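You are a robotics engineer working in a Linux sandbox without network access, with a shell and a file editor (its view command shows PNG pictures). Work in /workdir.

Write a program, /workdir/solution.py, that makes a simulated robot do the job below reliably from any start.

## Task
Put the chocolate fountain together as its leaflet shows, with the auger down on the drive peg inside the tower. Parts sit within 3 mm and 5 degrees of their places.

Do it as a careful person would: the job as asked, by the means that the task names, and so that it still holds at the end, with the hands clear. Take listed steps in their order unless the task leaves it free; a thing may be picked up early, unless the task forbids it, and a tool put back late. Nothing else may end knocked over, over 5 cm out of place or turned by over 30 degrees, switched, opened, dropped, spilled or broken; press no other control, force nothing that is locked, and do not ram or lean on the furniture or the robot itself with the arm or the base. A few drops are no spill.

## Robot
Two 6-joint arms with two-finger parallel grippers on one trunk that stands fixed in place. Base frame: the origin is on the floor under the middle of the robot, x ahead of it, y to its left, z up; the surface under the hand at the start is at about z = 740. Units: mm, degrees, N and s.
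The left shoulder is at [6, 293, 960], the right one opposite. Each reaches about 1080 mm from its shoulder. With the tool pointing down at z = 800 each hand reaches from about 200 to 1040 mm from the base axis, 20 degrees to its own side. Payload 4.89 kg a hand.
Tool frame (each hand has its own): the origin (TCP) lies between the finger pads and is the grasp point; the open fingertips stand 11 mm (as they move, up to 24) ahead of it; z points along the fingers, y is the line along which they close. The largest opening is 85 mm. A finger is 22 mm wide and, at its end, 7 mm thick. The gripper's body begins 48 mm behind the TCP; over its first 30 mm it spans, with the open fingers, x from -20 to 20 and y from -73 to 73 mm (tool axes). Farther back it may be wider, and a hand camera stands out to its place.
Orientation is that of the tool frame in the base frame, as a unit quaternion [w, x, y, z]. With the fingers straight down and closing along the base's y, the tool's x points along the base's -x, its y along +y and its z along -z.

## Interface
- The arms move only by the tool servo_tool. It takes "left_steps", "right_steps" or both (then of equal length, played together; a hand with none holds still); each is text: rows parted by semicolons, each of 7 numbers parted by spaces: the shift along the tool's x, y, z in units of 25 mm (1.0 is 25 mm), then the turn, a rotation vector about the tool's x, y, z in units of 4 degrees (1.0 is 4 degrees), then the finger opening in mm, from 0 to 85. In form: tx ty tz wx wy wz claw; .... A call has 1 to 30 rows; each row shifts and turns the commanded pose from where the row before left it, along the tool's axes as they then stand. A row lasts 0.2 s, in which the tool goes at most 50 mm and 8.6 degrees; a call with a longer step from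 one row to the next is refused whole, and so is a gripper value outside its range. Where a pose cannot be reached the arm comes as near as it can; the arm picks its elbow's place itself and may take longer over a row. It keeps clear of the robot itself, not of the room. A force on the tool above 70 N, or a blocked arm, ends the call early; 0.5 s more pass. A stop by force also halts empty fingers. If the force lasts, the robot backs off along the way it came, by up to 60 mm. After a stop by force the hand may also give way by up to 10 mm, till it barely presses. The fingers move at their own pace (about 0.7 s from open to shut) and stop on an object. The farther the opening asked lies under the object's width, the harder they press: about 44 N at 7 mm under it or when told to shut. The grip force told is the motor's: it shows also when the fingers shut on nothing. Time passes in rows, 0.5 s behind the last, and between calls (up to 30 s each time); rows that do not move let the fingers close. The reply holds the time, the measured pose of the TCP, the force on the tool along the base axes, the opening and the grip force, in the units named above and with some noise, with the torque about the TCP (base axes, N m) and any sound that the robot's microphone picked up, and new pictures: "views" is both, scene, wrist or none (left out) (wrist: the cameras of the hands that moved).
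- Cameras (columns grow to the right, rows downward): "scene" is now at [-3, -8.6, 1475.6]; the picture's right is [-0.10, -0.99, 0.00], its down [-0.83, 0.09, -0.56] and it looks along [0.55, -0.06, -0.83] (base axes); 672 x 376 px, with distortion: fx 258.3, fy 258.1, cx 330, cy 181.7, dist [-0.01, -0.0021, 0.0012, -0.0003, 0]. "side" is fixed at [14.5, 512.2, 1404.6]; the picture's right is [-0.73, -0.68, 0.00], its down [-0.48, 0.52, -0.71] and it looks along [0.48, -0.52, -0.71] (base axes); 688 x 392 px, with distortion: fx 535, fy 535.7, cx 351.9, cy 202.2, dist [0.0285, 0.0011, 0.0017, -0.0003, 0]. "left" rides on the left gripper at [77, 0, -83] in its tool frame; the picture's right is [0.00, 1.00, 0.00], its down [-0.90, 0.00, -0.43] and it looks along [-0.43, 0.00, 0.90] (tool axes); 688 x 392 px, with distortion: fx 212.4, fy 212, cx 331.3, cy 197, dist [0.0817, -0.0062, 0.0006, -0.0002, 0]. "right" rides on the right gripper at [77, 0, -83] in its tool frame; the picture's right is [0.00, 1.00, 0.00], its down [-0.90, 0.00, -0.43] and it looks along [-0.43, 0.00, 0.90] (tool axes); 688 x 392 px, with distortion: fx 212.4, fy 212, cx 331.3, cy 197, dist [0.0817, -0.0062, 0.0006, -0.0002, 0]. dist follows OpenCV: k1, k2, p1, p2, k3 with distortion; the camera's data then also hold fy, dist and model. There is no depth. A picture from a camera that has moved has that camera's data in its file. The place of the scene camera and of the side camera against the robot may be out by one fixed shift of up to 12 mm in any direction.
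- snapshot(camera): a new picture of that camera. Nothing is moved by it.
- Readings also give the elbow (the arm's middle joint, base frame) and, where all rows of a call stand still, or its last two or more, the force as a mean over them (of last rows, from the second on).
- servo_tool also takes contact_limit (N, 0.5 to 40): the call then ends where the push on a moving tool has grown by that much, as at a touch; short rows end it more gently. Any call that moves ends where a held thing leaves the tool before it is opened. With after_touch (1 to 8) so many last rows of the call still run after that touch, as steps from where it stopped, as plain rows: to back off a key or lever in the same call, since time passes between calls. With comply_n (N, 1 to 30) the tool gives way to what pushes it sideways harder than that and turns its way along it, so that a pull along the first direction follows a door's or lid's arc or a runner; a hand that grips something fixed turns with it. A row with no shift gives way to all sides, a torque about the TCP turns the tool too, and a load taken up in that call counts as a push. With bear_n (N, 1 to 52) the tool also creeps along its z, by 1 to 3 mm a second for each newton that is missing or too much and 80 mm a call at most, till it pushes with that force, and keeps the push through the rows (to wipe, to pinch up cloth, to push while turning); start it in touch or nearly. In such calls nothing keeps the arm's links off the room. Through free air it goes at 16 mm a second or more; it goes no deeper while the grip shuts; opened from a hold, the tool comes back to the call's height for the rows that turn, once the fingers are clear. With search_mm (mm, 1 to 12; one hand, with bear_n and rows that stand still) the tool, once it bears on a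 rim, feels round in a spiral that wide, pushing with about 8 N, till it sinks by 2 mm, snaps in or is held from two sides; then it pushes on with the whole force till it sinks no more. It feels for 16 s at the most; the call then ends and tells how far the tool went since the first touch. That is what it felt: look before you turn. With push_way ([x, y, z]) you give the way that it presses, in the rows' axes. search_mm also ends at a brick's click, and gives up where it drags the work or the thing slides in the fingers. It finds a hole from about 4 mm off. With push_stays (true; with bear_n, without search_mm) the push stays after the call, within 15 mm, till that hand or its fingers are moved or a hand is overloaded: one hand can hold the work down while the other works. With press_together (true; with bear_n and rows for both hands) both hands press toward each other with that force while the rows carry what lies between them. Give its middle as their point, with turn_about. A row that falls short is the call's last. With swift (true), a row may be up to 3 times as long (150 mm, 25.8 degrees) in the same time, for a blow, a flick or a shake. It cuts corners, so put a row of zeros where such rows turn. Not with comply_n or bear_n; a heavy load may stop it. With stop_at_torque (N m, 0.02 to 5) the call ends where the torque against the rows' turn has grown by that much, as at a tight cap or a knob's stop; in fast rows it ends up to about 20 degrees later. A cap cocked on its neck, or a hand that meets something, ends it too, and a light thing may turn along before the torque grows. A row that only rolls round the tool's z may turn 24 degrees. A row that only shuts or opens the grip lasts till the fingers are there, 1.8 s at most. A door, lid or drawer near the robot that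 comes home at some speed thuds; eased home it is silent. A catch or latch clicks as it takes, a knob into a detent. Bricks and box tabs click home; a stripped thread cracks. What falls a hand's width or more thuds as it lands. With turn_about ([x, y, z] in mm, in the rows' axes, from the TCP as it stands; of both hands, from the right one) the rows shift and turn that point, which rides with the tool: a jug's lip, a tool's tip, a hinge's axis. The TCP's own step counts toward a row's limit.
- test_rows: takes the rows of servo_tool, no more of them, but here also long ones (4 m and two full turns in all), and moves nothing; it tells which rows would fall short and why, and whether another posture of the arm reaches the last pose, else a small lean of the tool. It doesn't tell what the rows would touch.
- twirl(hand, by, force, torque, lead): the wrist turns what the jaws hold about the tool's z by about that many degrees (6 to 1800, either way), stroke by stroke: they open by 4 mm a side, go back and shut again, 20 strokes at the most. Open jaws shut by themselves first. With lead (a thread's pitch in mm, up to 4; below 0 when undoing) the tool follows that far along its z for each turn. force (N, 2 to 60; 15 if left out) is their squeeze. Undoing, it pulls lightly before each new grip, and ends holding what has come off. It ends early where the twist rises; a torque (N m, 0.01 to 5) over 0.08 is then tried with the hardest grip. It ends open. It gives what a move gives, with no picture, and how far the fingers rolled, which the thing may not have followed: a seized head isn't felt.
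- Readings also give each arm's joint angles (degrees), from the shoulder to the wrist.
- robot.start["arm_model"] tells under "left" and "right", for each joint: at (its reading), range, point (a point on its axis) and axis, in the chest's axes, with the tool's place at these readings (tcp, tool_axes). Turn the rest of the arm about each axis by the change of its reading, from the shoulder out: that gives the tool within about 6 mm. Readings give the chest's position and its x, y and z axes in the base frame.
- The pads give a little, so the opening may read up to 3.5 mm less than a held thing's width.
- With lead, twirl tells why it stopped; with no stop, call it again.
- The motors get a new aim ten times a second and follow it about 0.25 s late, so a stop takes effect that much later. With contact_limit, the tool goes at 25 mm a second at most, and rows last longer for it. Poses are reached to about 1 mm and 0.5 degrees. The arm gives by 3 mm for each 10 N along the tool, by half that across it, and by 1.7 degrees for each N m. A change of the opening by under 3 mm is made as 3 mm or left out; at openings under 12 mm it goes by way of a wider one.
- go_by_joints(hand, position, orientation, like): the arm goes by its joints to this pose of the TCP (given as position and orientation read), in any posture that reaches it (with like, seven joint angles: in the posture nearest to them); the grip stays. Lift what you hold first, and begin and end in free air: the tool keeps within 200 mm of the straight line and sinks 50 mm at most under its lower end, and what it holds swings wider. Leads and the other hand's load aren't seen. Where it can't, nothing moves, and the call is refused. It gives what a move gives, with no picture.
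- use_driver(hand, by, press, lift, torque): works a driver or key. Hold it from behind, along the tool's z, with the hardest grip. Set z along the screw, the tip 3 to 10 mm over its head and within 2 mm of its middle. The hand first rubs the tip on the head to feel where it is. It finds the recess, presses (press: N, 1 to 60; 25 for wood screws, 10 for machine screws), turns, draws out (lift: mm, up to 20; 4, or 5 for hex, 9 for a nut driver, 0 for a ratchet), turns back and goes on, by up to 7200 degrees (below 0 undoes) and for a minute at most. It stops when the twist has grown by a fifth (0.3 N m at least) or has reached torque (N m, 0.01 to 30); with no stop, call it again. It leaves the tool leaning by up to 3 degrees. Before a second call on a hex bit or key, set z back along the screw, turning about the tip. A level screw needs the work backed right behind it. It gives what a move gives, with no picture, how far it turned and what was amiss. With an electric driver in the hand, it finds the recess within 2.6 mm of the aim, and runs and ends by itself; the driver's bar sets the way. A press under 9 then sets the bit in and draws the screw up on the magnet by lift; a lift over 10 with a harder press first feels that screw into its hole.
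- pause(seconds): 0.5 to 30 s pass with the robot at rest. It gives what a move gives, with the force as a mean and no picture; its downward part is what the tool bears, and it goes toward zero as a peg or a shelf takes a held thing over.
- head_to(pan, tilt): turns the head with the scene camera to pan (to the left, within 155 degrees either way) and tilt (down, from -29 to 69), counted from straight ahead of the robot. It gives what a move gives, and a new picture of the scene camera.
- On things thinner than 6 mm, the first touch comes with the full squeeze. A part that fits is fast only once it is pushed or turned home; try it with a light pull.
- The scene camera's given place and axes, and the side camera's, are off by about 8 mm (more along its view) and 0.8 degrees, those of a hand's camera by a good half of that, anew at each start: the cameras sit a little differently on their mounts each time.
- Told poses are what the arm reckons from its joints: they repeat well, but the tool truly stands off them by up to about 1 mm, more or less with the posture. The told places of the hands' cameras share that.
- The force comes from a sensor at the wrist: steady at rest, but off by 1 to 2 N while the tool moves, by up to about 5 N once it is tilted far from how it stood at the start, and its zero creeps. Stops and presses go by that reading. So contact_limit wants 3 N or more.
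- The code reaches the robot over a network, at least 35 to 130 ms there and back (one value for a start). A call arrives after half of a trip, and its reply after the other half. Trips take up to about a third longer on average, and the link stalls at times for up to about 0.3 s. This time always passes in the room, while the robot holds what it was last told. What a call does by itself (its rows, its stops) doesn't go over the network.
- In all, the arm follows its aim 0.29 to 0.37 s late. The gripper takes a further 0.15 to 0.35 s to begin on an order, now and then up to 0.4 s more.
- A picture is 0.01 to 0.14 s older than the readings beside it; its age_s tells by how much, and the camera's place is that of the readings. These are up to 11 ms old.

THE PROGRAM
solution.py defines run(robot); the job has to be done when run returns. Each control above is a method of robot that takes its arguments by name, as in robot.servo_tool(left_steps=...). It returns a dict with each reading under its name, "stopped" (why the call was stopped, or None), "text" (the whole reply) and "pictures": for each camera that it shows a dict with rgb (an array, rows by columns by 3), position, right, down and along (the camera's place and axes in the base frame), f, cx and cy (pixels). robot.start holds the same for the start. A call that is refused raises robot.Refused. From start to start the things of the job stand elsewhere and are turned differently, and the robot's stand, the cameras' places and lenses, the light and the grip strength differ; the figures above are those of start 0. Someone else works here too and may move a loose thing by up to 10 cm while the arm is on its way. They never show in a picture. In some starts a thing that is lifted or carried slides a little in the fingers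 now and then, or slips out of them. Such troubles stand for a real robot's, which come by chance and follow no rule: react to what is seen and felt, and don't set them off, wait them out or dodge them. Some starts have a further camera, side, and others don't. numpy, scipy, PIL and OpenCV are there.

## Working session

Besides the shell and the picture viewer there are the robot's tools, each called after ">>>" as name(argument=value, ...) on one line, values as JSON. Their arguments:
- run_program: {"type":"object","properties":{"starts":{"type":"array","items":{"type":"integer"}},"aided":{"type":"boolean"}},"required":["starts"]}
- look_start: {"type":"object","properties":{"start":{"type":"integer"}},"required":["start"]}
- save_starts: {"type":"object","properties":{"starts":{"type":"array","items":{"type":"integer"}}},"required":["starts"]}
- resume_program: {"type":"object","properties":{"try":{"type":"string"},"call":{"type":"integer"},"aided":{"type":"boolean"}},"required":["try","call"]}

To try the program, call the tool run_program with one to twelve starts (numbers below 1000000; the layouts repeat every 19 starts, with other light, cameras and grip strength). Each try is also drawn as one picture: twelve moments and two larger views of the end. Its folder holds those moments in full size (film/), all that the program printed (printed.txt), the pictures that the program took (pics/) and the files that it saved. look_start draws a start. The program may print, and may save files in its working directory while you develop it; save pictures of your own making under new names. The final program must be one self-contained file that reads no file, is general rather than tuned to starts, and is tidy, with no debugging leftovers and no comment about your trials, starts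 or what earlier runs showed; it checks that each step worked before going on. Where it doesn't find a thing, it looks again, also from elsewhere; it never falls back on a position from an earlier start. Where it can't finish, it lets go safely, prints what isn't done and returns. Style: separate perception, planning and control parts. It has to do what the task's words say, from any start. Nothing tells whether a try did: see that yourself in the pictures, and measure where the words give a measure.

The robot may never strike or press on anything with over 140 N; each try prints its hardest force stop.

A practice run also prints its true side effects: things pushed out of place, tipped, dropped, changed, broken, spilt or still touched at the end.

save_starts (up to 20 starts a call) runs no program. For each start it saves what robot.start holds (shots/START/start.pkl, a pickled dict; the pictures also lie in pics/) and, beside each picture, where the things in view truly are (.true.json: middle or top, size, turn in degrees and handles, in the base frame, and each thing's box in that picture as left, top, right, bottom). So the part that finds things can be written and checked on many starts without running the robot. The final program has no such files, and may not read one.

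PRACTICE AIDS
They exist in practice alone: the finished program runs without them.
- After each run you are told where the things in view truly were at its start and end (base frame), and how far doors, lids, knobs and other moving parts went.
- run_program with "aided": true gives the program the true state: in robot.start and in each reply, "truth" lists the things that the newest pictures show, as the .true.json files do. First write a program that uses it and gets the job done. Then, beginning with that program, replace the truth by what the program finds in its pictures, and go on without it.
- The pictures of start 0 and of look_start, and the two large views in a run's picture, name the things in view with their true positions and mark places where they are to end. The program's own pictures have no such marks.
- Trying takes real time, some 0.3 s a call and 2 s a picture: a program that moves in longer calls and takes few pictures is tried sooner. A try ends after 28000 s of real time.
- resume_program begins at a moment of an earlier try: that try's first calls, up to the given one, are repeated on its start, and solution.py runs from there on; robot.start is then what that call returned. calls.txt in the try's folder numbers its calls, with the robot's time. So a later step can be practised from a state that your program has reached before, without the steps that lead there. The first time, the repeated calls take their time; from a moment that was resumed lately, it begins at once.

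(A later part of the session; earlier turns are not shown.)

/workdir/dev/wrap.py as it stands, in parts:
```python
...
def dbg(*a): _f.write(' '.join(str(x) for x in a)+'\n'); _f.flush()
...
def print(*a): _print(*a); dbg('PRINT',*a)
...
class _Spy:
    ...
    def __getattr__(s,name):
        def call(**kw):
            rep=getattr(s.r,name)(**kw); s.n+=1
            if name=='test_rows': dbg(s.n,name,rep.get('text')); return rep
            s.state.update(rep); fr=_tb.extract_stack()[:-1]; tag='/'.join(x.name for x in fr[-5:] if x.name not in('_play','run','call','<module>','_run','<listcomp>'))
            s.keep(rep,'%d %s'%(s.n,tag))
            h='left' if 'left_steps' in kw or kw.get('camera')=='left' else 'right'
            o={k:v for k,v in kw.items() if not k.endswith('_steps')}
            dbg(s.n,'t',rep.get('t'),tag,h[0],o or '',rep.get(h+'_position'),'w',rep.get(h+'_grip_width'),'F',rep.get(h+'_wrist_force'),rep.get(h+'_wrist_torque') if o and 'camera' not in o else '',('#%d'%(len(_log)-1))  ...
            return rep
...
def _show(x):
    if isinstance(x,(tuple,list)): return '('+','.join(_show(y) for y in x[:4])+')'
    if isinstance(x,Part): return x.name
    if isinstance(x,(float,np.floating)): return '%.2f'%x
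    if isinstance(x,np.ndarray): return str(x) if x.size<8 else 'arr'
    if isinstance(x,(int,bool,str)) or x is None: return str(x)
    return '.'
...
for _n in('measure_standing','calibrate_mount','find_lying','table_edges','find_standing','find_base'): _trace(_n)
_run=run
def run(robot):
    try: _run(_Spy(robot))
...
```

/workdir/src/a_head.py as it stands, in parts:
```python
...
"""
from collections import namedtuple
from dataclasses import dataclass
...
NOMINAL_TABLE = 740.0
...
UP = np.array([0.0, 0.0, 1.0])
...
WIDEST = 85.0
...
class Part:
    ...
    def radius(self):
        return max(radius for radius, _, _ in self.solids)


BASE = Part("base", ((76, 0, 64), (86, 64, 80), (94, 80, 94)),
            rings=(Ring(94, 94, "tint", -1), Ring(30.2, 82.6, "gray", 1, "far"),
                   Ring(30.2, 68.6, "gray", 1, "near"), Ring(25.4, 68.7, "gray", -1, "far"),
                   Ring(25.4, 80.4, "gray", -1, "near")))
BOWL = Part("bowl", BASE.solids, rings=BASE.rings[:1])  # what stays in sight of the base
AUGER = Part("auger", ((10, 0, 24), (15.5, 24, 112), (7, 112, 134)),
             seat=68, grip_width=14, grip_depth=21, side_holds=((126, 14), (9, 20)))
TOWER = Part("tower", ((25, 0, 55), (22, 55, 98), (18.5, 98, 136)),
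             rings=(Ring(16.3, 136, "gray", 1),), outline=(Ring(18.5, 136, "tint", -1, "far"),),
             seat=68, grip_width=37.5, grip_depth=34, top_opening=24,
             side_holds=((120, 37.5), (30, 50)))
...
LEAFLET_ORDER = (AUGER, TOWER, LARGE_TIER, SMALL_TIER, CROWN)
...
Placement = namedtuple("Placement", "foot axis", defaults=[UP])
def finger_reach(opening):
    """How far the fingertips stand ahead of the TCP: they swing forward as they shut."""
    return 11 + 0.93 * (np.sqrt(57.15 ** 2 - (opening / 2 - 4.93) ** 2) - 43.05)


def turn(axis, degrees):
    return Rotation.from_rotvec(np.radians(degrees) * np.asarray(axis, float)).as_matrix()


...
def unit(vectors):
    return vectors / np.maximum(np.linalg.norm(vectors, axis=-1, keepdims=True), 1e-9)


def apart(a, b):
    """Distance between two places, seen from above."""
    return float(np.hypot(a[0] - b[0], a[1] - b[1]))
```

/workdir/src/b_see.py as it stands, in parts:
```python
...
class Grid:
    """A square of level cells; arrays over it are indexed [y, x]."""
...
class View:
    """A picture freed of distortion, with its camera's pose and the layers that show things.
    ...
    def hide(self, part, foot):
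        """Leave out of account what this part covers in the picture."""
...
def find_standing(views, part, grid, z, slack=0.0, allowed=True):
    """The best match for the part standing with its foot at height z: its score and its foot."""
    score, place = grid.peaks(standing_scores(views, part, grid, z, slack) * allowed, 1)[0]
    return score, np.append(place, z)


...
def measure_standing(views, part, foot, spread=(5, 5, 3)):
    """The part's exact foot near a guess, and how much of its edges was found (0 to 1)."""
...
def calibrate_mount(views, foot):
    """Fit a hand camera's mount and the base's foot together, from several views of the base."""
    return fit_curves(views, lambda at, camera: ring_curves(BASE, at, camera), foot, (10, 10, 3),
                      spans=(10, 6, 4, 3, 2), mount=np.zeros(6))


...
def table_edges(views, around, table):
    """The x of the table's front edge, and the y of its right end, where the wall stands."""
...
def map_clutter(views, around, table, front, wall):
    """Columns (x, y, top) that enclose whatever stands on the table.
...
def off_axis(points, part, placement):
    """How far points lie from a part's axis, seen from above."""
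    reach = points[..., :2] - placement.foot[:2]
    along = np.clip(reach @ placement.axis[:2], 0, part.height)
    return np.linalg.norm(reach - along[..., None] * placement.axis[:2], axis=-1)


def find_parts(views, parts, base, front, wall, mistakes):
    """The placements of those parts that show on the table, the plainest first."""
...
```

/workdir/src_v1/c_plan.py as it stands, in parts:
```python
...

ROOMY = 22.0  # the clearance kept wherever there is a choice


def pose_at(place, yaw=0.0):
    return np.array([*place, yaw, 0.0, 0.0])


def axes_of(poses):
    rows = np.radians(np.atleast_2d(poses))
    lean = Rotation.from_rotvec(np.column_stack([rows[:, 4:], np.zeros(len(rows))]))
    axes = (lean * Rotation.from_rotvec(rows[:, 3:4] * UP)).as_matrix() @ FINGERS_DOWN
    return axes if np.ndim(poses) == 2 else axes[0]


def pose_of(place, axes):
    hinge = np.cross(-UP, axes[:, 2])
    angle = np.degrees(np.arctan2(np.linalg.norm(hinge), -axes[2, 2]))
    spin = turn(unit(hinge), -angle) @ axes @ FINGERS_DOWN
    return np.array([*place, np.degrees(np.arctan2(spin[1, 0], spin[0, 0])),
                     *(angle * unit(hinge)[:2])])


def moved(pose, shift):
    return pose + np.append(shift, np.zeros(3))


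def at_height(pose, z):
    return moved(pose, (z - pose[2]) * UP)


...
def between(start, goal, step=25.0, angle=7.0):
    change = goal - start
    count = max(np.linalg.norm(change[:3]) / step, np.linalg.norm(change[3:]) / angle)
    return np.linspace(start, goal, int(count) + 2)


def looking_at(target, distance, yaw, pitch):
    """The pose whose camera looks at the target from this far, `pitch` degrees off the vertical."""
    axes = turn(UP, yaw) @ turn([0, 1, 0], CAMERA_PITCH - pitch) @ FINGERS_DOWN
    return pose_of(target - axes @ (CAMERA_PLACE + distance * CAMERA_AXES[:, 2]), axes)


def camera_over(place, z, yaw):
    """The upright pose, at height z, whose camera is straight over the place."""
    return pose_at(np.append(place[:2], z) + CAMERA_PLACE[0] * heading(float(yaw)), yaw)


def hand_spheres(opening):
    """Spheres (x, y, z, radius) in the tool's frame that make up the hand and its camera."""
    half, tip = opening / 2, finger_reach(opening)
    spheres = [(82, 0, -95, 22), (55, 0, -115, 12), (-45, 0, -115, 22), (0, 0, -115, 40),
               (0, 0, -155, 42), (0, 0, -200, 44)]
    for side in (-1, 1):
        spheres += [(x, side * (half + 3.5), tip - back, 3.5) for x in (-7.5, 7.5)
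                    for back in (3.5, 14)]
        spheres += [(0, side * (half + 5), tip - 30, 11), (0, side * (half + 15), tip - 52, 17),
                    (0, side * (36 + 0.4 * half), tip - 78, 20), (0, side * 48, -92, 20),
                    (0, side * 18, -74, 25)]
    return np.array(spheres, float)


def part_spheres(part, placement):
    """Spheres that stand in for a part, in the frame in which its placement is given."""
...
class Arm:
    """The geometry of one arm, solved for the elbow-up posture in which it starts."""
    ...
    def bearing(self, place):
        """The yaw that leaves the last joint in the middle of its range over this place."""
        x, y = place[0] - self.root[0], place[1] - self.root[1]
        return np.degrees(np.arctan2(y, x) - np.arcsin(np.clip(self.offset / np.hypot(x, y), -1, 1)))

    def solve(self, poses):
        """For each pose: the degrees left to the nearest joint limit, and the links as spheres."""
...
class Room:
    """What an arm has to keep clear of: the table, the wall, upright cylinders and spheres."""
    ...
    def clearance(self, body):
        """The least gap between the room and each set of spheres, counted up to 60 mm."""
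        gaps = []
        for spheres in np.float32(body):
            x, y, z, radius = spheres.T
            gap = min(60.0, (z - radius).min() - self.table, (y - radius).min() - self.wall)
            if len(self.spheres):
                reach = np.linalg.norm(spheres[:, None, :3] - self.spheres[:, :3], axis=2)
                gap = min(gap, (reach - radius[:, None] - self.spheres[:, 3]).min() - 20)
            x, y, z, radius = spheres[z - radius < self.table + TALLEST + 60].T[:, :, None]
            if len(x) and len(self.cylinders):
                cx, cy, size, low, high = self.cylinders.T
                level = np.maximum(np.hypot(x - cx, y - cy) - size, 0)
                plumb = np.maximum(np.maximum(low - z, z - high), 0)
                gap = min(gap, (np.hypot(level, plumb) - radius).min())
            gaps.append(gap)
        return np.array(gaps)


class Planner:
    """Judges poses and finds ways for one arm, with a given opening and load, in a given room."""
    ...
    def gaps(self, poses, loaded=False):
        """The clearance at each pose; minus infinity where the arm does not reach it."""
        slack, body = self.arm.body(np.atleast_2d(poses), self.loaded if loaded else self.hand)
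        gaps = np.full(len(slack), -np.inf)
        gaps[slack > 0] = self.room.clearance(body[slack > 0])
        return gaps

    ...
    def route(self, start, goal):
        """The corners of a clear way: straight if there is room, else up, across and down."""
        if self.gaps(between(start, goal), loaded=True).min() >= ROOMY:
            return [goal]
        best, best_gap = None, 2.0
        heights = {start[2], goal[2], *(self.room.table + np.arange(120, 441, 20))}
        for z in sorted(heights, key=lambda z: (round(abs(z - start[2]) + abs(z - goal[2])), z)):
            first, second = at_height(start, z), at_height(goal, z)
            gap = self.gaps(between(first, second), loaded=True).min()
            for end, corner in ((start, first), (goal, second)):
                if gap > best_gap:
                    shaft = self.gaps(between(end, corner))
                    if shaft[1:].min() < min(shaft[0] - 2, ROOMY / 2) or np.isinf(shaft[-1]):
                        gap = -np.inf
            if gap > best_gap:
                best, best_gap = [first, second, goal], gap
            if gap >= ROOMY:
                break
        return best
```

View /tmp/h1.png

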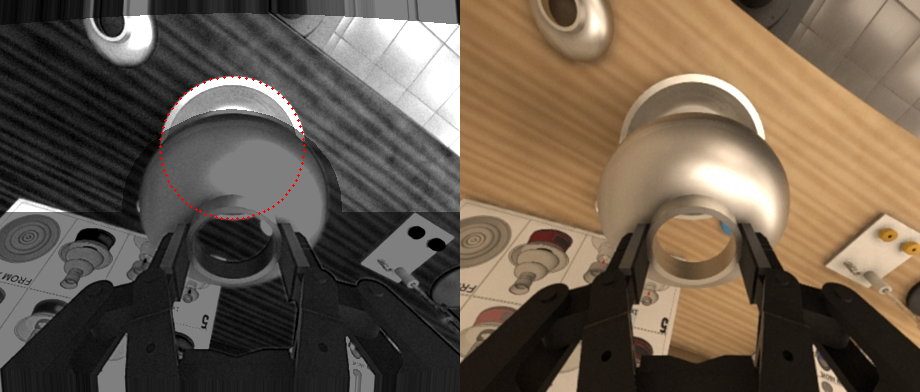

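```bash
cd /workdir && python - <<'EOF'
def sub(path,old,new):
    s=open(path).read()
    assert s.count(old)==1,(path,old,s.count(old))
    open(path,'w').write(s.replace(old,new))
C='src/c_plan.py';B='src/b_see.py'
sub(C,'''ROOMY = 22.0  # the clearance kept wherever there is a choice
''','''ROOMY = 22.0  # the clearance kept wherever there is a choice
CRUISE = TOWER.height + ROOMY  # long ways lead over the tallest part, wherever it may stand now
''')
sub(C,'''def hand_spheres(opening):''','''def side_grip(part, placement, hold, tilt, flip):
    """The pose that takes a lying part at one of its side holds, leaning toward the part's top."""
    height, width = hold
    lean = np.radians(tilt)
    along = -np.cos(lean) * UP - np.sin(lean) * placement.axis
    closing = flip * np.cross(UP, placement.axis)
    depth = min(10.0, (part.radius - 3.5 - 11 * abs(np.sin(lean))) / np.cos(lean))
    place = placement.foot + height * placement.axis + (depth - finger_reach(width)) * along
    return pose_of(place, np.column_stack([np.cross(closing, along), closing, along]))


def in_hand(pose, placement):
    """A placement as seen from the tool's frame."""
    axes = axes_of(pose)
    return Placement((placement.foot - pose[:3]) @ axes, placement.axis @ axes)


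def swing(pose, placement, foot, yaw, rise, count=7):
    """Poses that take a held part's foot to a new place, turn it by yaw and tip it up by rise."""
    held, hinge = in_hand(pose, placement), unit(np.cross(placement.axis, UP))
    poses = []
    for share in np.linspace(0, 1, count):
        axes = turn(UP, share * yaw) @ turn(hinge, share * rise) @ axes_of(pose)
        poses.append(pose_of(placement.foot + share * (foot - placement.foot) - axes @ held.foot, axes))
    poses = np.array(poses)
    poses[:, 3] = np.unwrap(poses[:, 3], period=360)
    return poses


def hand_spheres(opening):''')
sub(C,'''            gap = min(60.0, (z - radius).min() - self.table, (y - radius).min() - self.wall)
''','''            gap = min(60.0, (z - radius).min() - self.table)
            if (y - radius).min() < self.wall:
                gap = -np.inf
''')
sub(C,'''        if self.gaps(between(start, goal), loaded=True).min() >= ROOMY:
            return [goal]
        best, best_gap = None, 2.0
        heights = {start[2], goal[2], *(self.room.table + np.arange(120, 441, 20))}
        for z in sorted(heights, key=lambda z: (round(abs(z - start[2]) + abs(z - goal[2])), z)):
''','''        hang = max((self.loaded[:, 3] - self.loaded[:, :3] @ axes_of(end)[2]).max()
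                   for end in (start, goal))
        lowest = self.room.table + (CRUISE + hang if apart(start, goal) > 100 else 0)
        if (min(start[2], goal[2]) >= lowest
                and self.gaps(between(start, goal), loaded=True).min() >= ROOMY):
            return [goal]
        best, best_gap = None, 2.0
        heights = {max(z, lowest) for z in (start[2], goal[2],
                                            *(self.room.table + np.arange(120, 441, 20)))}
        for z in sorted(heights, key=lambda z: (round(abs(z - start[2]) + abs(z - goal[2])), z)):
''')
EOF
cat > src/d_ctrl.py <<'EOF'


# ======================================================================================
# Control
# ======================================================================================

FREE_SPEED, CARRY_SPEED = 200.0, 110.0


class Setback(Exception):
    """A step did not work out; the job looks around again and goes on from what it sees."""


class Hand:
    """Moves one arm, works its fingers and takes its camera's pictures."""

    def __init__(self, robot, side, readings):
        self.robot, self.side, self.readings = robot, side, readings
        self.arm = Arm(robot.start["arm_model"][side], np.array(robot.start["chest position"]))
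        self.order = self.opening  # the opening that the fingers are told to have
        self.mount = np.zeros(6)   # correction of the camera's place on the hand
        self.offset = np.zeros(3)  # how far this arm's readings lie off the common frame

    def read(self, name):
        return np.array(self.readings[f"{self.side}_{name}"], float)

    @property
    def opening(self):
        return float(np.clip(self.read("grip_width"), 0, WIDEST))

    @property
    def pose(self):
        axes = Rotation.from_quat(np.roll(self.read("orientation"), -1)).as_matrix()
        return pose_of(self.read("position") - self.offset, axes)

    def body(self):
        return self.arm.body(self.pose[None], hand_spheres(self.opening))[1][0]

    def shoot(self):
        """A picture taken at rest, and the opening of the fingers that show in it."""
        self.stand_still(2)
        return self.robot.snapshot(camera=self.side)["pictures"][self.side], self.opening

    def view(self, shot=None):
        return View(*(shot or self.shoot()), self.mount, self.offset)

    def play(self, poses, **options):
        """Go through the poses, one a row. Tells whether an expected stop ended it early."""
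        axes = axes_of(poses)
        back = axes[:-1].transpose(0, 2, 1)
        shifts = (back @ np.diff(poses[:, :3], axis=0)[:, :, None])[:, :, 0] / 25
        turns = np.degrees(Rotation.from_matrix(back @ axes[1:]).as_rotvec()) / 4
        rows = [" ".join(f"{value:.4f}" for value in (*shift, *spin, self.order))
                for shift, spin in zip(shifts, turns)]
        for first in range(0, len(rows), 30):
            steps = {f"{self.side}_steps": "; ".join(rows[first:first + 30])}
            try:
                reply = self.robot.servo_tool(**steps, **options)
            except self.robot.Refused as refusal:
                raise Setback(str(refusal)) from refusal
            self.readings.update(reply)
            reason = reply["stopped"]
            if reason:
                if not options or "left the tool" in reason:
                    raise Setback(reason)
                return True
        return False

    def follow(self, corners, speed=FREE_SPEED):
        """Go through the corners in free air, easing into and out of each."""
        poses = [self.pose]
        for corner in corners:
            start, change = poses[-1], corner - poses[-1]
            rows = max(np.linalg.norm(change[:3]) / (0.2 * speed),
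                       np.linalg.norm(change[3:]) / min(7.5, speed / 20))
            if rows > 0.01:
                count = int(np.ceil(rows)) + 2
                pace = np.minimum(np.minimum(np.arange(1, count + 1), np.arange(count, 0, -1)), 3)
                pace = pace if pace.sum() >= 3 * rows else np.ones(count)
                poses += list(start + np.outer(np.cumsum(pace) / pace.sum(), change))
        if len(poses) > 1:
            self.play(np.array(poses))
        if np.linalg.norm(self.pose[:3] - corners[-1][:3]) > 8:
            raise Setback(f"the {self.side} arm fell short")

    def settle(self, goal):
        """Take out what is left of the error after a move, as far as the arm can."""
        for _ in range(2):
            error = np.abs(self.pose - goal)
            if error[:3].max() < 0.9 and error[3:].max() < 0.5:
                break
            self.play(np.array([self.pose, goal, goal, goal]))

    def feel(self, goal, force=5.0, step=5.0):
        """Go straight toward the goal until something is touched; tells whether it was."""
        return self.play(between(self.pose, goal, step), contact_limit=force)

    def twist(self, degrees):
        """Turn about the vertical under a light push; tells whether the turn met a stop."""
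        goal = self.pose + [0, 0, 0, degrees, 0, 0]
        return self.play(between(self.pose, goal, angle=2.4), bear_n=5, stop_at_torque=0.1)

    def grip(self, opening):
        self.order = float(min(opening, WIDEST))
        self.stand_still(3)

    def stand_still(self, rows, **options):
        return self.play(np.array([self.pose] * (rows + 1)), **options)
EOF
cat > src/e_job.py <<'EOF'


# ======================================================================================
# The job
# ======================================================================================

SETBACKS_A_PART = 7
YAWS = np.arange(-165.0, 166.0, 15.0)
LOOK_HEIGHT, CLEAR_HEIGHT, SURVEY_HEIGHT, PARK_HEIGHT = 191.0, 260.0, 320.0, 340.0
SURVEY_PLACES = ((-110, 230), (40, 280), (190, 230), (170, 0), (0, 0))
CALIBRATION_LOOKS = ((290, 0, 25), (225, 70, 25), (225, 0, 0), (225, -70, 25), (235, 0, 42),
                     (215, 0, 25))

# What a hand carries: the part, its placement in the tool's frame and the pose it was taken in.
Load = namedtuple("Load", "hand part placement taken")


class Job:
    """Keeps what is known of the table and takes the steps of the leaflet one by one."""

    def __init__(self, robot):
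        self.robot = robot
        readings = dict(robot.start)
        self.hands = [Hand(robot, side, readings) for side in ("left", "right")]
        self.calibrated = []    # the hands whose cameras have been calibrated
        self.base = None        # the base's foot
        self.front = self.wall = None
        self.clutter = None     # columns of things that are not parts of the fountain
        self.loose = {}         # the placements of the parts that are still to be fitted
        self.mistakes = []      # (part, place) of things that a close look showed not to be it
        self.fitted = []
        self.load = None

    @property
    def table(self):
        return self.base[2]

    # ---- the room and ways through it

    def room(self, hand, without=None):
        cylinders = [(*self.base[:2], radius, self.table + part.seat + low,
                      self.table + part.seat + high)
                     for part in [BASE] + self.fitted for radius, low, high in part.solids]
        if self.clutter is None:
            cylinders.append((*self.base[:2], 2000, self.table, self.table + 145))
        else:
            cylinders += [(x, y, 6, self.table, top) for x, y, top in self.clutter]
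        for part, (foot, axis) in self.loose.items():
            if part is without:
                continue
            if axis[2] > 0.9:
                cylinders += [(*foot[:2], radius, foot[2] + low, foot[2] + high)
                              for radius, low, high in part.solids]
            else:
                cylinders += [(x, y, radius, self.table, z + radius)
                              for x, y, z, radius in part_spheres(part, Placement(foot, axis))]
        other = next(each for each in self.hands if each is not hand)
        _, y, _, radius = hand.body().T
        return Room(self.table, min(self.wall, (y - radius).min() - 5), cylinders, other.body())

    def planner(self, hand, opening=None, without=None):
        if self.load and self.load.hand is hand:
            return Planner(hand.arm, self.room(hand, self.load.part), hand.opening,
                           part_spheres(self.load.part, self.load.placement))
        return Planner(hand.arm, self.room(hand, without), opening or hand.order)

    def go(self, hand, goal):
        corners = self.planner(hand).route(hand.pose, goal)
        if corners is None:
            raise Setback(f"there is no clear way for the {hand.side} arm")
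        hand.follow(corners, CARRY_SPEED if self.load else FREE_SPEED)

    def go_to_first(self, hand, poses, gap=ROOMY):
        """Go to the first of the poses that has room and a way to it; tells whether one had."""
        planner = self.planner(hand)
        for pose in poses:
            corners = planner.gaps(pose)[0] >= gap and planner.route(hand.pose, pose)
            if corners:
                hand.follow(corners)
                return True
        return False

    def rise(self, hand):
        """Take the hand straight up, to above the whole fountain."""
        hand.follow([at_height(hand.pose, max(hand.pose[2], self.table + CLEAR_HEIGHT))], CARRY_SPEED)

    def park(self, hand):
        side = np.sign(hand.arm.root[1])
        hand.order = WIDEST
        self.go_to_first(hand, [pose_at([x, self.base[1] + side * out, self.table + PARK_HEIGHT])
                                for out in range(440, 190, -30) for x in (520, 620)], gap=35)

    # ---- looking around

    def find_base(self):
        """Find the base roughly, in the first pictures or else by turning the head."""
        pictures = self.robot.start["pictures"]
        views = [hand.view((pictures[hand.side], hand.opening) if hand.side in pictures else None)
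                 for hand in self.hands]
        views += [View(pictures["scene"])] if "scene" in pictures else []
        grid = Grid((600, 0), 600, 3)
        score, foot = find_standing(views, BASE, grid, NOMINAL_TABLE, slack=9)
        for pan in (0, -30, 30):
            if score < 0.3:
                views.append(View(self.robot.head_to(pan=pan, tilt=50)["pictures"]["scene"]))
                score, foot = find_standing(views, BASE, grid, NOMINAL_TABLE, slack=12)
        self.base = foot
        self.front, self.wall = table_edges(views, foot, self.table)

    def sweep(self, hand, shift):
        """Pictures of this arm's half of the table, from over everything on it."""
        side, shots = np.sign(hand.arm.root[1]), []
        for ahead, out in SURVEY_PLACES:
            place = self.base + [ahead + shift, side * (out + shift), SURVEY_HEIGHT]
            inward = unit((np.array([520, side * 120, 0]) - place) * [1, 1, 0])
            if self.go_to_first(hand, [pose_at(place + step * inward) for step in range(0, 200, 20)]):
                shots.append(hand.shoot())
        if not shots:
            raise Setback(f"the {hand.side} arm cannot look over the table")
        return shots

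    def calibrate(self, hand):
        """Learn how this hand's camera sits, and the base's exact place, from views of the base."""
        shots = []
        for distance, yaw, pitch in CALIBRATION_LOOKS:
            if self.go_to_first(hand, [looking_at(self.base + 75 * UP, distance, yaw + extra, pitch)
                                       for extra in (0, 35, -35, 90, -90)]):
                shots.append(hand.shoot())
        if len(shots) < 4:
            raise Setback(f"the {hand.side} arm cannot look at the base")
        views = [hand.view(shot) for shot in shots]
        _, guess = find_standing(views, BASE, Grid(self.base, 250, 2), self.table, slack=3)
        foot, share, mount = calibrate_mount(views, guess)
        if share < 0.85:
            self.base = guess
            raise Setback("the base was not made out")
        hand.mount = mount
        if self.calibrated and apart(foot, self.base) < 4:
            hand.offset = foot - self.base
        else:
            self.base = foot
        self.calibrated.append(hand)
        return shots

    def track_base(self, views, tolerance):
        """Find the base anew by its bowl's rim; tells whether it has been moved."""
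        foot, share = measure_standing(views, BOWL, self.base, (5, 5, 0.1))
        if share < 0.45:
            _, guess = find_standing(views, BOWL, Grid(self.base, 240, 2), self.table)
            foot, share = measure_standing(views, BOWL, guess, (5, 5, 0.1))
            if share < 0.45:
                raise Setback("the base was not made out")
        shifted = apart(foot, self.base) > tolerance
        if shifted:
            self.base[:2] = foot[:2]
        return shifted

    def survey(self, shift):
        """Look the table over with both hands and take stock of what is on it."""
        views = []
        for hand in self.hands:
            shots = self.sweep(hand, shift)
            if not self.calibrated:
                _, self.base = find_standing([hand.view(shot) for shot in shots], BASE,
                                             Grid((600, 0), 600, 3), self.table, slack=4)
            if hand not in self.calibrated:
                shots += self.calibrate(hand)
            self.park(hand)
            views += [hand.view(shot) for shot in shots]
        self.track_base(views[-1:], tolerance=4)
        self.front, self.wall = table_edges(views, self.base, self.table)
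        columns = map_clutter(views, self.base, self.table, self.front, self.wall)
        self.loose = find_parts(views, LEAFLET_ORDER[len(self.fitted):], self.base, self.front,
                                self.wall, self.mistakes)
        self.mistakes = [(part, place) for part, place in self.mistakes if part in self.loose]
        for part, placement in [(BASE, Placement(self.base)), *self.loose.items()]:
            columns = columns[off_axis(columns, part, placement) > part.radius + 20]
        self.clutter = columns

    def look_down(self, hand, place, yaw):
        """A view from straight over the place, with the hand turned about as given."""
        yaws = sorted(YAWS, key=lambda each: abs(each - yaw))
        if not self.go_to_first(hand, [camera_over(place, self.table + LOOK_HEIGHT + rise, each)
                                       for rise in (0, 50, 100) for each in yaws]):
            raise Setback("there is no room to look closely")
        return hand.view()

    # ---- taking a part

    def choose(self, options, what, least=3.0):
        """Of (planner, poses, result) options, the result of the one with the most merit."""
        best, best_merit = None, -np.inf
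        for planner, poses, result in options:
            gap, merit = planner.merit(poses)
            merit -= 0.01 * apart(np.atleast_2d(poses)[0], planner.arm.root)
            if gap >= least and merit > best_merit:
                best, best_merit = result, merit
        if best is None:
            raise Setback(f"there is no room to {what}")
        return best

    def take(self, part):
        """Grip a standing part from above."""
        foot = self.loose[part].foot
        opening = min(WIDEST, part.grip_width + 30)
        grip, hover = part.grip_height * UP, (part.height + 55) * UP
        high, options = self.base + PARK_HEIGHT * UP, []
        for hand in self.hands:
            if hand.arm.solve(pose_at(high, hand.arm.bearing(high))[None])[0][0] > 0:
                planner = self.planner(hand, opening, without=part)
                options += [(planner, between(pose_at(foot + grip, yaw),
                                              pose_at(foot + LOOK_HEIGHT * UP, yaw), 35), (hand, yaw))
                            for yaw in YAWS]
        hand, yaw = self.choose(options, f"take the {part.name}")
        hand.order = opening
        view = self.look_down(hand, foot, yaw)
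        if part is not AUGER:
            _, foot = find_standing([view], part, Grid(foot, 15, 1.5), foot[2])
        foot = self.recognise(view, part, foot, doubtful=True)
        self.go(hand, pose_at(foot + LOOK_HEIGHT * UP, yaw))
        self.approach(hand, pose_at(foot + hover, yaw), part)
        foot = self.recognise(hand.view(), part, foot)
        self.approach(hand, pose_at(foot + grip, yaw), part)
        self.clasp(hand, part, part.grip_width, Placement(foot))

    def recognise(self, view, part, guess, doubtful=False):
        """The exact foot of a part that stands near the guess."""
        foot, share = measure_standing([view], part, guess)
        if share < 0.65 or (apart(foot, guess) > 4 and not doubtful):
            if doubtful:
                self.mistakes.append((part, guess))
            raise Setback(f"the {part.name} is not where it was seen")
        if abs(foot[2] - self.table) < 5:
            foot[2] = self.table
        self.loose[part] = Placement(foot)
        return foot

    @staticmethod
    def approach(hand, goal, part):
        if hand.feel(goal):
            raise Setback(f"the fingers met something beside the {part.name}")
        hand.settle(goal)

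    def clasp(self, hand, part, width, placement):
        hand.grip(0)
        if abs(hand.opening - width) > 4.5:
            raise Setback(f"the {part.name} is not well in the fingers")
        foot, axis = in_hand(hand.pose, placement)
        self.load = Load(hand, part, Placement(foot * [1, 0, 1], axis), hand.pose)

    def let_go(self):
        hand, self.load = self.load.hand, None
        hand.grip(hand.opening + 22)

    # ---- fitting it

    def bring_over(self):
        """Carry the part to just over the fountain. Returns the pose in which it is seated."""
        hand, part, (held, _), _ = self.load

        def holding(height, yaw):
            return pose_at(self.base + height * UP - axes_of(pose_at(self.base, yaw)) @ held, yaw)

        hover = max(each.seat + each.height for each in [BASE] + self.fitted) + 32
        planner = self.planner(hand)
        swings = (0, 35, 70) if part is AUGER else (0,)
        yaw = self.choose([(planner, [holding(height, yaw + extra) for extra in swings
                                      for height in (part.seat + 15, hover)], yaw)
                           for yaw in YAWS], "reach the fountain", least=0.0)
        for _ in range(4):
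            self.go(hand, holding(hover, yaw))
            view = hand.view()
            view.hide(part, self.base + hover * UP)
            if not self.track_base([view], tolerance=2):
                hand.settle(holding(hover, yaw))
                return holding(part.seat, yaw)
        raise Setback("the base does not stay in one place")

    def lower(self, seat):
        """Lower the held part onto its seat, feeling its way where it catches."""
        hand, part = self.load.hand, self.load.part
        floor = self.table + TOWER.seat + TOWER.height - 44 if TOWER in self.fitted else -np.inf
        bottom = max(seat[2] - 3, floor)
        hand.feel(at_height(seat, bottom))
        for _ in range(2):
            if hand.pose[2] < bottom + 5.5:
                break
            if part is AUGER and hand.twist(66):
                break
            if hand.pose[2] >= bottom + 5.5:
                hand.stand_still(3, bear_n=8, search_mm=4)
                hand.feel(at_height(hand.pose, bottom))
        if hand.pose[2] > seat[2] + 30:
            raise Setback(f"the {part.name} does not go on")

    def feel_top(self, hand, part, force):
        """How far the part's top stands over its place on the fountain, by touch."""
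        on_top = pose_at(self.base + (part.seat + part.height + finger_reach(part.top_opening)) * UP,
                         hand.pose[3])
        hand.follow([at_height(hand.pose, max(hand.pose[2], on_top[2] + 35))], CARRY_SPEED)
        hand.grip(part.top_opening)
        hand.settle(at_height(on_top, hand.pose[2]))
        if not (hand.feel(moved(on_top, 16 * UP), force)
                or hand.feel(moved(on_top, -7 * UP), force, step=2)):
            raise Setback(f"the {part.name} is not on the fountain")
        excess = hand.pose[2] - on_top[2]
        hand.follow([moved(on_top, (excess + 15) * UP)], CARRY_SPEED)
        return excess

    def fit(self, part):
        if part not in self.loose:
            raise Setback(f"the {part.name} was not found")
        if self.loose[part].axis[2] < 0.9:
            self.stand_up(part)
        self.take(part)
        hand = self.load.hand
        self.lower(self.bring_over())
        self.let_go()
        excess = self.feel_top(hand, part, 4)
        if abs(excess) > 2.5:
            raise Setback(f"the {part.name} is not on its seat")
        del self.loose[part]
        self.fitted.append(part)
        self.rise(hand)
        self.park(hand)

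    def stand_up(self, part):
        raise Setback("lying")

    # ---- the whole

    def withdraw(self):
        """Put down what is still held, open the hands and take them up and aside."""
        for hand in self.hands:
            hand.grip(hand.opening + 22 if hand.opening > 5 else hand.order)
            self.load = None
            self.rise(hand)
            self.park(hand)

    def run(self):
        self.find_base()
        setbacks = Counter()
        while len(self.fitted) < len(LEAFLET_ORDER) and setbacks[len(self.fitted)] < SETBACKS_A_PART:
            try:
                self.withdraw() if setbacks else [self.park(hand) for hand in self.hands[::-1]]
                self.survey(shift=(0, -40, 40)[setbacks[len(self.fitted)] % 3])
                for part in LEAFLET_ORDER[len(self.fitted):]:
                    self.fit(part)
            except Setback as setback:
                print(f"Looking again: {setback}")
                setbacks[len(self.fitted)] += 1
                if "lying" in str(setback): return


def run(robot):
    Job(robot).run()
EOF
python - <<'EOF'
def sub(path,old,new):
    s=open(path).read()
    assert s.count(old)==1,(path,old,s.count(old))
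    open(path,'w').write(s.replace(old,new))
A='/workdir/src/a_head.py'
sub(A,"from collections import namedtuple","from collections import Counter, namedtuple")
sub(A,'''        return max(radius for radius, _, _ in self.solids)
''','''        return max(radius for radius, _, _ in self.solids)

    @property
    def grip_height(self):
        """The height of the TCP that takes it from above."""
        return self.height - self.grip_depth + finger_reach(self.grip_width)
''')
W='/workdir/dev/wrap.py'
sub(W,"not in('_play','run'","not in('play','stand_still','run'")
sub(W,"_run=run\n","""def _method(name):
    f=getattr(Job,name,None)
    if f is None: return
    def w(s,*a,**k):
        r=f(s,*a,**k)
        if name=='survey':
            dbg('STATE',s.base,s.front,s.wall,{p.name:(q.foot,q.axis) for p,q in s.loose.items()})
            _pk.dump(dict(base=s.base,front=s.front,wall=s.wall,clutter=s.clutter,loose={p.name:tuple(q) for p,q in s.loose.items()},fitted=[p.name for p in s.fitted],readings={k:v for k,v in s.hands[0].readings.items() if k!='pictures'},mounts=[(h.mount,h.offset) for h in s.hands]),open('state%d.pkl'%len(_log),'wb'))
        else: dbg('RESULT',name,_show(a),_show(r))
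        return r
    setattr(Job,name,w)
for _n in('survey','feel_top'): _method(_n)
_run=run
""")
sub(W,"            dbg(s.n,'t'","            if name!='snapshot' and not tag.endswith('shoot'): dbg(s.n,'t'")
sub(W,"            h='left' if","            if name=='snapshot': dbg('    pic #%d'%(len(_log)-1))\n            h='left' if")
EOF
dev/build.sh && echo ok
```

```text
ok
```

>>> run_program(starts=[0,1,5,13,15])

```text
start 0: the program ran to its end; ended at 298 s after 201 calls; force stops 0; side effects: none; picture: runs/010_start0/film.png
truly, at the start (base frame, mm): chocolate fountain base middle [467.0, 13.0, 787.0], turned -88.0 degrees; white auger middle [480.0, 171.0, 807.0], turned 154.0 degrees; fountain tower middle [638.0, -244.0, 808.0], turned 98.0 degrees; large fountain tier middle [370.0, 243.0, 761.0], turned 88.0 degrees; small fountain tier middle [402.0, -202.0, 758.0], turned 148.0 degrees; fountain crown middle [636.0, -60.0, 754.0], turned 25.0 degrees; drying peg middle [555.0, 170.0, 754.0], turned -90.0 degrees; fountain leaflet middle [818.0, -68.0, 873.0], turned -82.0 degrees
truly, at the end (base frame, mm): chocolate fountain base middle [467.0, 13.0, 787.0], turned -88.0 degrees; white auger middle [464.0, 28.0, 875.0], turned 102.0 degrees; fountain tower middle [638.0, -244.0, 808.0], turned 98.0 degrees; large fountain tier middle [370.0, 243.0, 761.0], turned 88.0 degrees; small fountain tier middle [402.0, -202.0, 758.0], turned 148.0 degrees; fountain crown middle [636.0, -60.0, 754.0], turned 25.0 degrees; piston rod middle [525.0, 480.0, 838.0], turned -90.0 degrees; coil spring middle [525.0, 420.0, 765.0], turned -90.0 degrees; brass thumb nut middle [435.0, 480.0, 756.0], turned 90.0 degrees; brass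 thumb nut middle [435.0, 420.0, 756.0], turned 90.0 degrees; white parts board middle [480.0, 450.0, 765.0], turned -90.0 degrees; glaze depositor middle [455.0, 660.0, 842.0], turned -90.0 degrees; depositor leaflet middle [813.0, 660.0, 873.0], turned -90.0 degrees; drying peg middle [555.0, 170.0, 754.0], turned -90.0 degrees
Looking again: stopped in row 9 (left hand): the held thing left the tool; the commanded pose is now the measured one
Looking again: stopped in row 22 (left hand): the held thing left the tool; the commanded pose is now the measured one
Looking again: the auger was not found
Looking again: lying

start 1: the program ran to its end; ended at 493 s after 324 calls; force stops 0; side effects: none; picture: runs/010_start1/film.png
truly, at the start (base frame, mm): chocolate fountain base middle [581.0, -56.0, 787.0], turned 4.0 degrees; white auger middle [759.0, 11.0, 807.0], turned 169.0 degrees; fountain tower middle [734.0, -96.0, 808.0], turned -96.0 degrees; large fountain tier middle [537.0, 231.0, 761.0], turned -146.0 degrees; small fountain tier middle [647.0, -359.0, 758.0], turned -174.0 degrees; fountain crown middle [520.0, -214.0, 754.0], turned -21.0 degrees; drying peg middle [705.0, 120.0, 754.0], turned -90.0 degrees; brass thumb nut middle [585.0, 370.0, 756.0], turned 90.0 degrees; piston rod middle [675.0, 430.0, 838.0], turned -90.0 degrees; coil spring middle [675.0, 370.0, 765.0], turned -90.0 degrees
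truly, at the end (base frame, mm): chocolate fountain base middle [581.0, -56.0, 787.0], turned 4.0 degrees; white auger middle [581.0, -56.0, 875.0], turned 124.0 degrees; fountain tower middle [734.0, -96.0, 808.0], turned -96.0 degrees; large fountain tier middle [537.0, 231.0, 761.0], turned -146.0 degrees; small fountain tier middle [647.0, -359.0, 758.0], turned -174.0 degrees; fountain crown middle [520.0, -214.0, 754.0], turned -21.0 degrees; fountain leaflet middle [993.0, 43.0, 873.0], turned -93.0 degrees; drying peg middle [705.0, 120.0, 754.0], turned -90.0 degrees; piston rod middle [675.0, 430.0, 838.0], turned -90.0 degrees; brass thumb nut middle [585.0, 370.0, 756.0], turned 90.0 degrees; brass thumb nut middle [585.0, 430.0, 756.0], turned 90.0 degrees; coil spring middle [675.0, 370.0, 765.0], turned -90.0 degrees; white parts board middle [630.0, 400.0, 765.0], turned -90.0 degrees; glaze depositor middle [605.0, 610.0, 842.0], turned -90.0 degrees
Looking again: the tower is not where it was seen
Looking again: the tower was not found
Looking again: the tower is not where it was seen
Looking again: the tower was not found
Looking again: the tower is not where it was seen
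Looking again: the tower was not found
Looking again: the tower is not where it was seen

start 5: the program ran to its end; ended at 92 s after 70 calls; force stops 0; side effects: none; picture: runs/010_start5/film.png
truly, at the start (base frame, mm): chocolate fountain base middle [583.0, -30.0, 787.0], turned -88.0 degrees; white auger middle [669.0, 207.0, 754.0], turned 51.0 degrees; fountain tower middle [691.0, -195.0, 808.0], turned -126.0 degrees; large fountain tier middle [550.0, 249.0, 761.0], turned -99.0 degrees; small fountain tier middle [512.0, -267.0, 758.0], turned -64.0 degrees; fountain crown middle [696.0, -343.0, 754.0], turned 128.0 degrees; drying peg middle [655.0, 120.0, 754.0], turned -90.0 degrees; brass thumb nut middle [535.0, 370.0, 756.0], turned 90.0 degrees; piston rod middle [625.0, 430.0, 838.0], turned -90.0 degrees; coil spring middle [625.0, 370.0, 765.0], turned -90.0 degrees; fountain leaflet middle [883.0, 67.0, 873.0], turned -81.0 degrees; white parts board middle [580.0, 400.0, 765.0], turned -90.0 degrees; brass thumb nut middle [535.0, 430.0, 756.0], turned 90.0 degrees
truly, at the end (base frame, mm): chocolate fountain base middle [583.0, -30.0, 787.0], turned -88.0 degrees; white auger middle [669.0, 207.0, 754.0], turned 51.0 degrees; fountain tower middle [691.0, -195.0, 808.0], turned -126.0 degrees; large fountain tier middle [550.0, 249.0, 761.0], turned -99.0 degrees; small fountain tier middle [512.0, -267.0, 758.0], turned -64.0 degrees; fountain crown middle [696.0, -343.0, 754.0], turned 128.0 degrees; piston rod middle [625.0, 430.0, 838.0], turned -90.0 degrees; brass thumb nut middle [535.0, 430.0, 756.0], turned 90.0 degrees; brass thumb nut middle [535.0, 370.0, 756.0], turned 90.0 degrees; coil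 spring middle [625.0, 370.0, 765.0], turned -90.0 degrees; white parts board middle [580.0, 400.0, 765.0], turned -90.0 degrees; glaze depositor middle [555.0, 610.0, 842.0], turned -90.0 degrees
Looking again: lying

start 13: the program ran to its end; ended at 93 s after 70 calls; force stops 0; side effects: none; picture: runs/010_start13/film.png
truly, at the start (base frame, mm): chocolate fountain base middle [546.0, -165.0, 787.0], turned 98.0 degrees; white auger middle [503.0, 125.0, 754.0], turned -123.0 degrees; fountain tower middle [387.0, -109.0, 808.0], turned 26.0 degrees; large fountain tier middle [432.0, 60.0, 761.0], turned -44.0 degrees; small fountain tier middle [479.0, -441.0, 758.0], turned -82.0 degrees; fountain crown middle [541.0, -330.0, 754.0], turned -166.0 degrees; drying peg middle [646.0, 98.0, 754.0], turned -100.0 degrees
truly, at the end (base frame, mm): chocolate fountain base middle [546.0, -165.0, 787.0], turned 98.0 degrees; white auger middle [503.0, 125.0, 754.0], turned -123.0 degrees; fountain tower middle [387.0, -109.0, 808.0], turned 26.0 degrees; large fountain tier middle [432.0, 60.0, 761.0], turned -44.0 degrees; small fountain tier middle [479.0, -441.0, 758.0], turned -82.0 degrees; fountain crown middle [541.0, -330.0, 754.0], turned -166.0 degrees; piston rod middle [575.0, 380.0, 838.0], turned -90.0 degrees; coil spring middle [575.0, 320.0, 765.0], turned -90.0 degrees; brass thumb nut middle [485.0, 320.0, 756.0], turned 90.0 degrees; brass thumb nut middle [485.0, 380.0, 756.0], turned 90.0 degrees; white parts board middle [530.0, 350.0, 765.0], turned -90.0 degrees; drying peg middle [646.0, 98.0, 754.0], turned -100.0 degrees; glaze depositor middle [505.0, 560.0, 842.0], turned -90.0 degrees
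Looking again: lying

start 15: the program ran to its end; ended at 97 s after 70 calls; force stops 0; side effects: none; picture: runs/010_start15/film.png
truly, at the start (base frame, mm): chocolate fountain base middle [586.0, -61.0, 787.0], turned -176.0 degrees; white auger middle [614.0, 36.0, 754.0], turned -118.0 degrees; fountain tower middle [606.0, -215.0, 808.0], turned -68.0 degrees; large fountain tier middle [371.0, 100.0, 761.0], turned 151.0 degrees; small fountain tier middle [451.0, -259.0, 758.0], turned 79.0 degrees; fountain crown middle [581.0, -347.0, 754.0], turned -3.0 degrees; drying peg middle [522.0, 127.0, 754.0], turned -76.0 degrees; fountain leaflet middle [838.0, -22.0, 873.0], turned -84.0 degrees; piston rod middle [525.0, 430.0, 838.0], turned -90.0 degrees; coil spring middle [525.0, 370.0, 765.0], turned -90.0 degrees; brass thumb nut middle [435.0, 370.0, 756.0], turned 90.0 degrees
truly, at the end (base frame, mm): chocolate fountain base middle [586.0, -61.0, 787.0], turned -176.0 degrees; white auger middle [614.0, 36.0, 754.0], turned -118.0 degrees; fountain tower middle [606.0, -215.0, 808.0], turned -68.0 degrees; large fountain tier middle [371.0, 100.0, 761.0], turned 151.0 degrees; small fountain tier middle [451.0, -259.0, 758.0], turned 79.0 degrees; fountain crown middle [581.0, -347.0, 754.0], turned -3.0 degrees; piston rod middle [525.0, 430.0, 838.0], turned -90.0 degrees; coil spring middle [525.0, 370.0, 765.0], turned -90.0 degrees; brass thumb nut middle [435.0, 370.0, 756.0], turned 90.0 degrees; white parts board middle [480.0, 400.0, 765.0], turned -90.0 degrees; brass thumb nut middle [435.0, 430.0, 756.0], turned 90.0 degrees; glaze depositor middle [455.0, 610.0, 842.0], turned -90.0 degrees; drying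 peg middle [522.0, 127.0, 754.0], turned -76.0 degrees; depositor leaflet middle [814.0, 610.0, 873.0], turned -90.0 degrees
Looking again: lying
```

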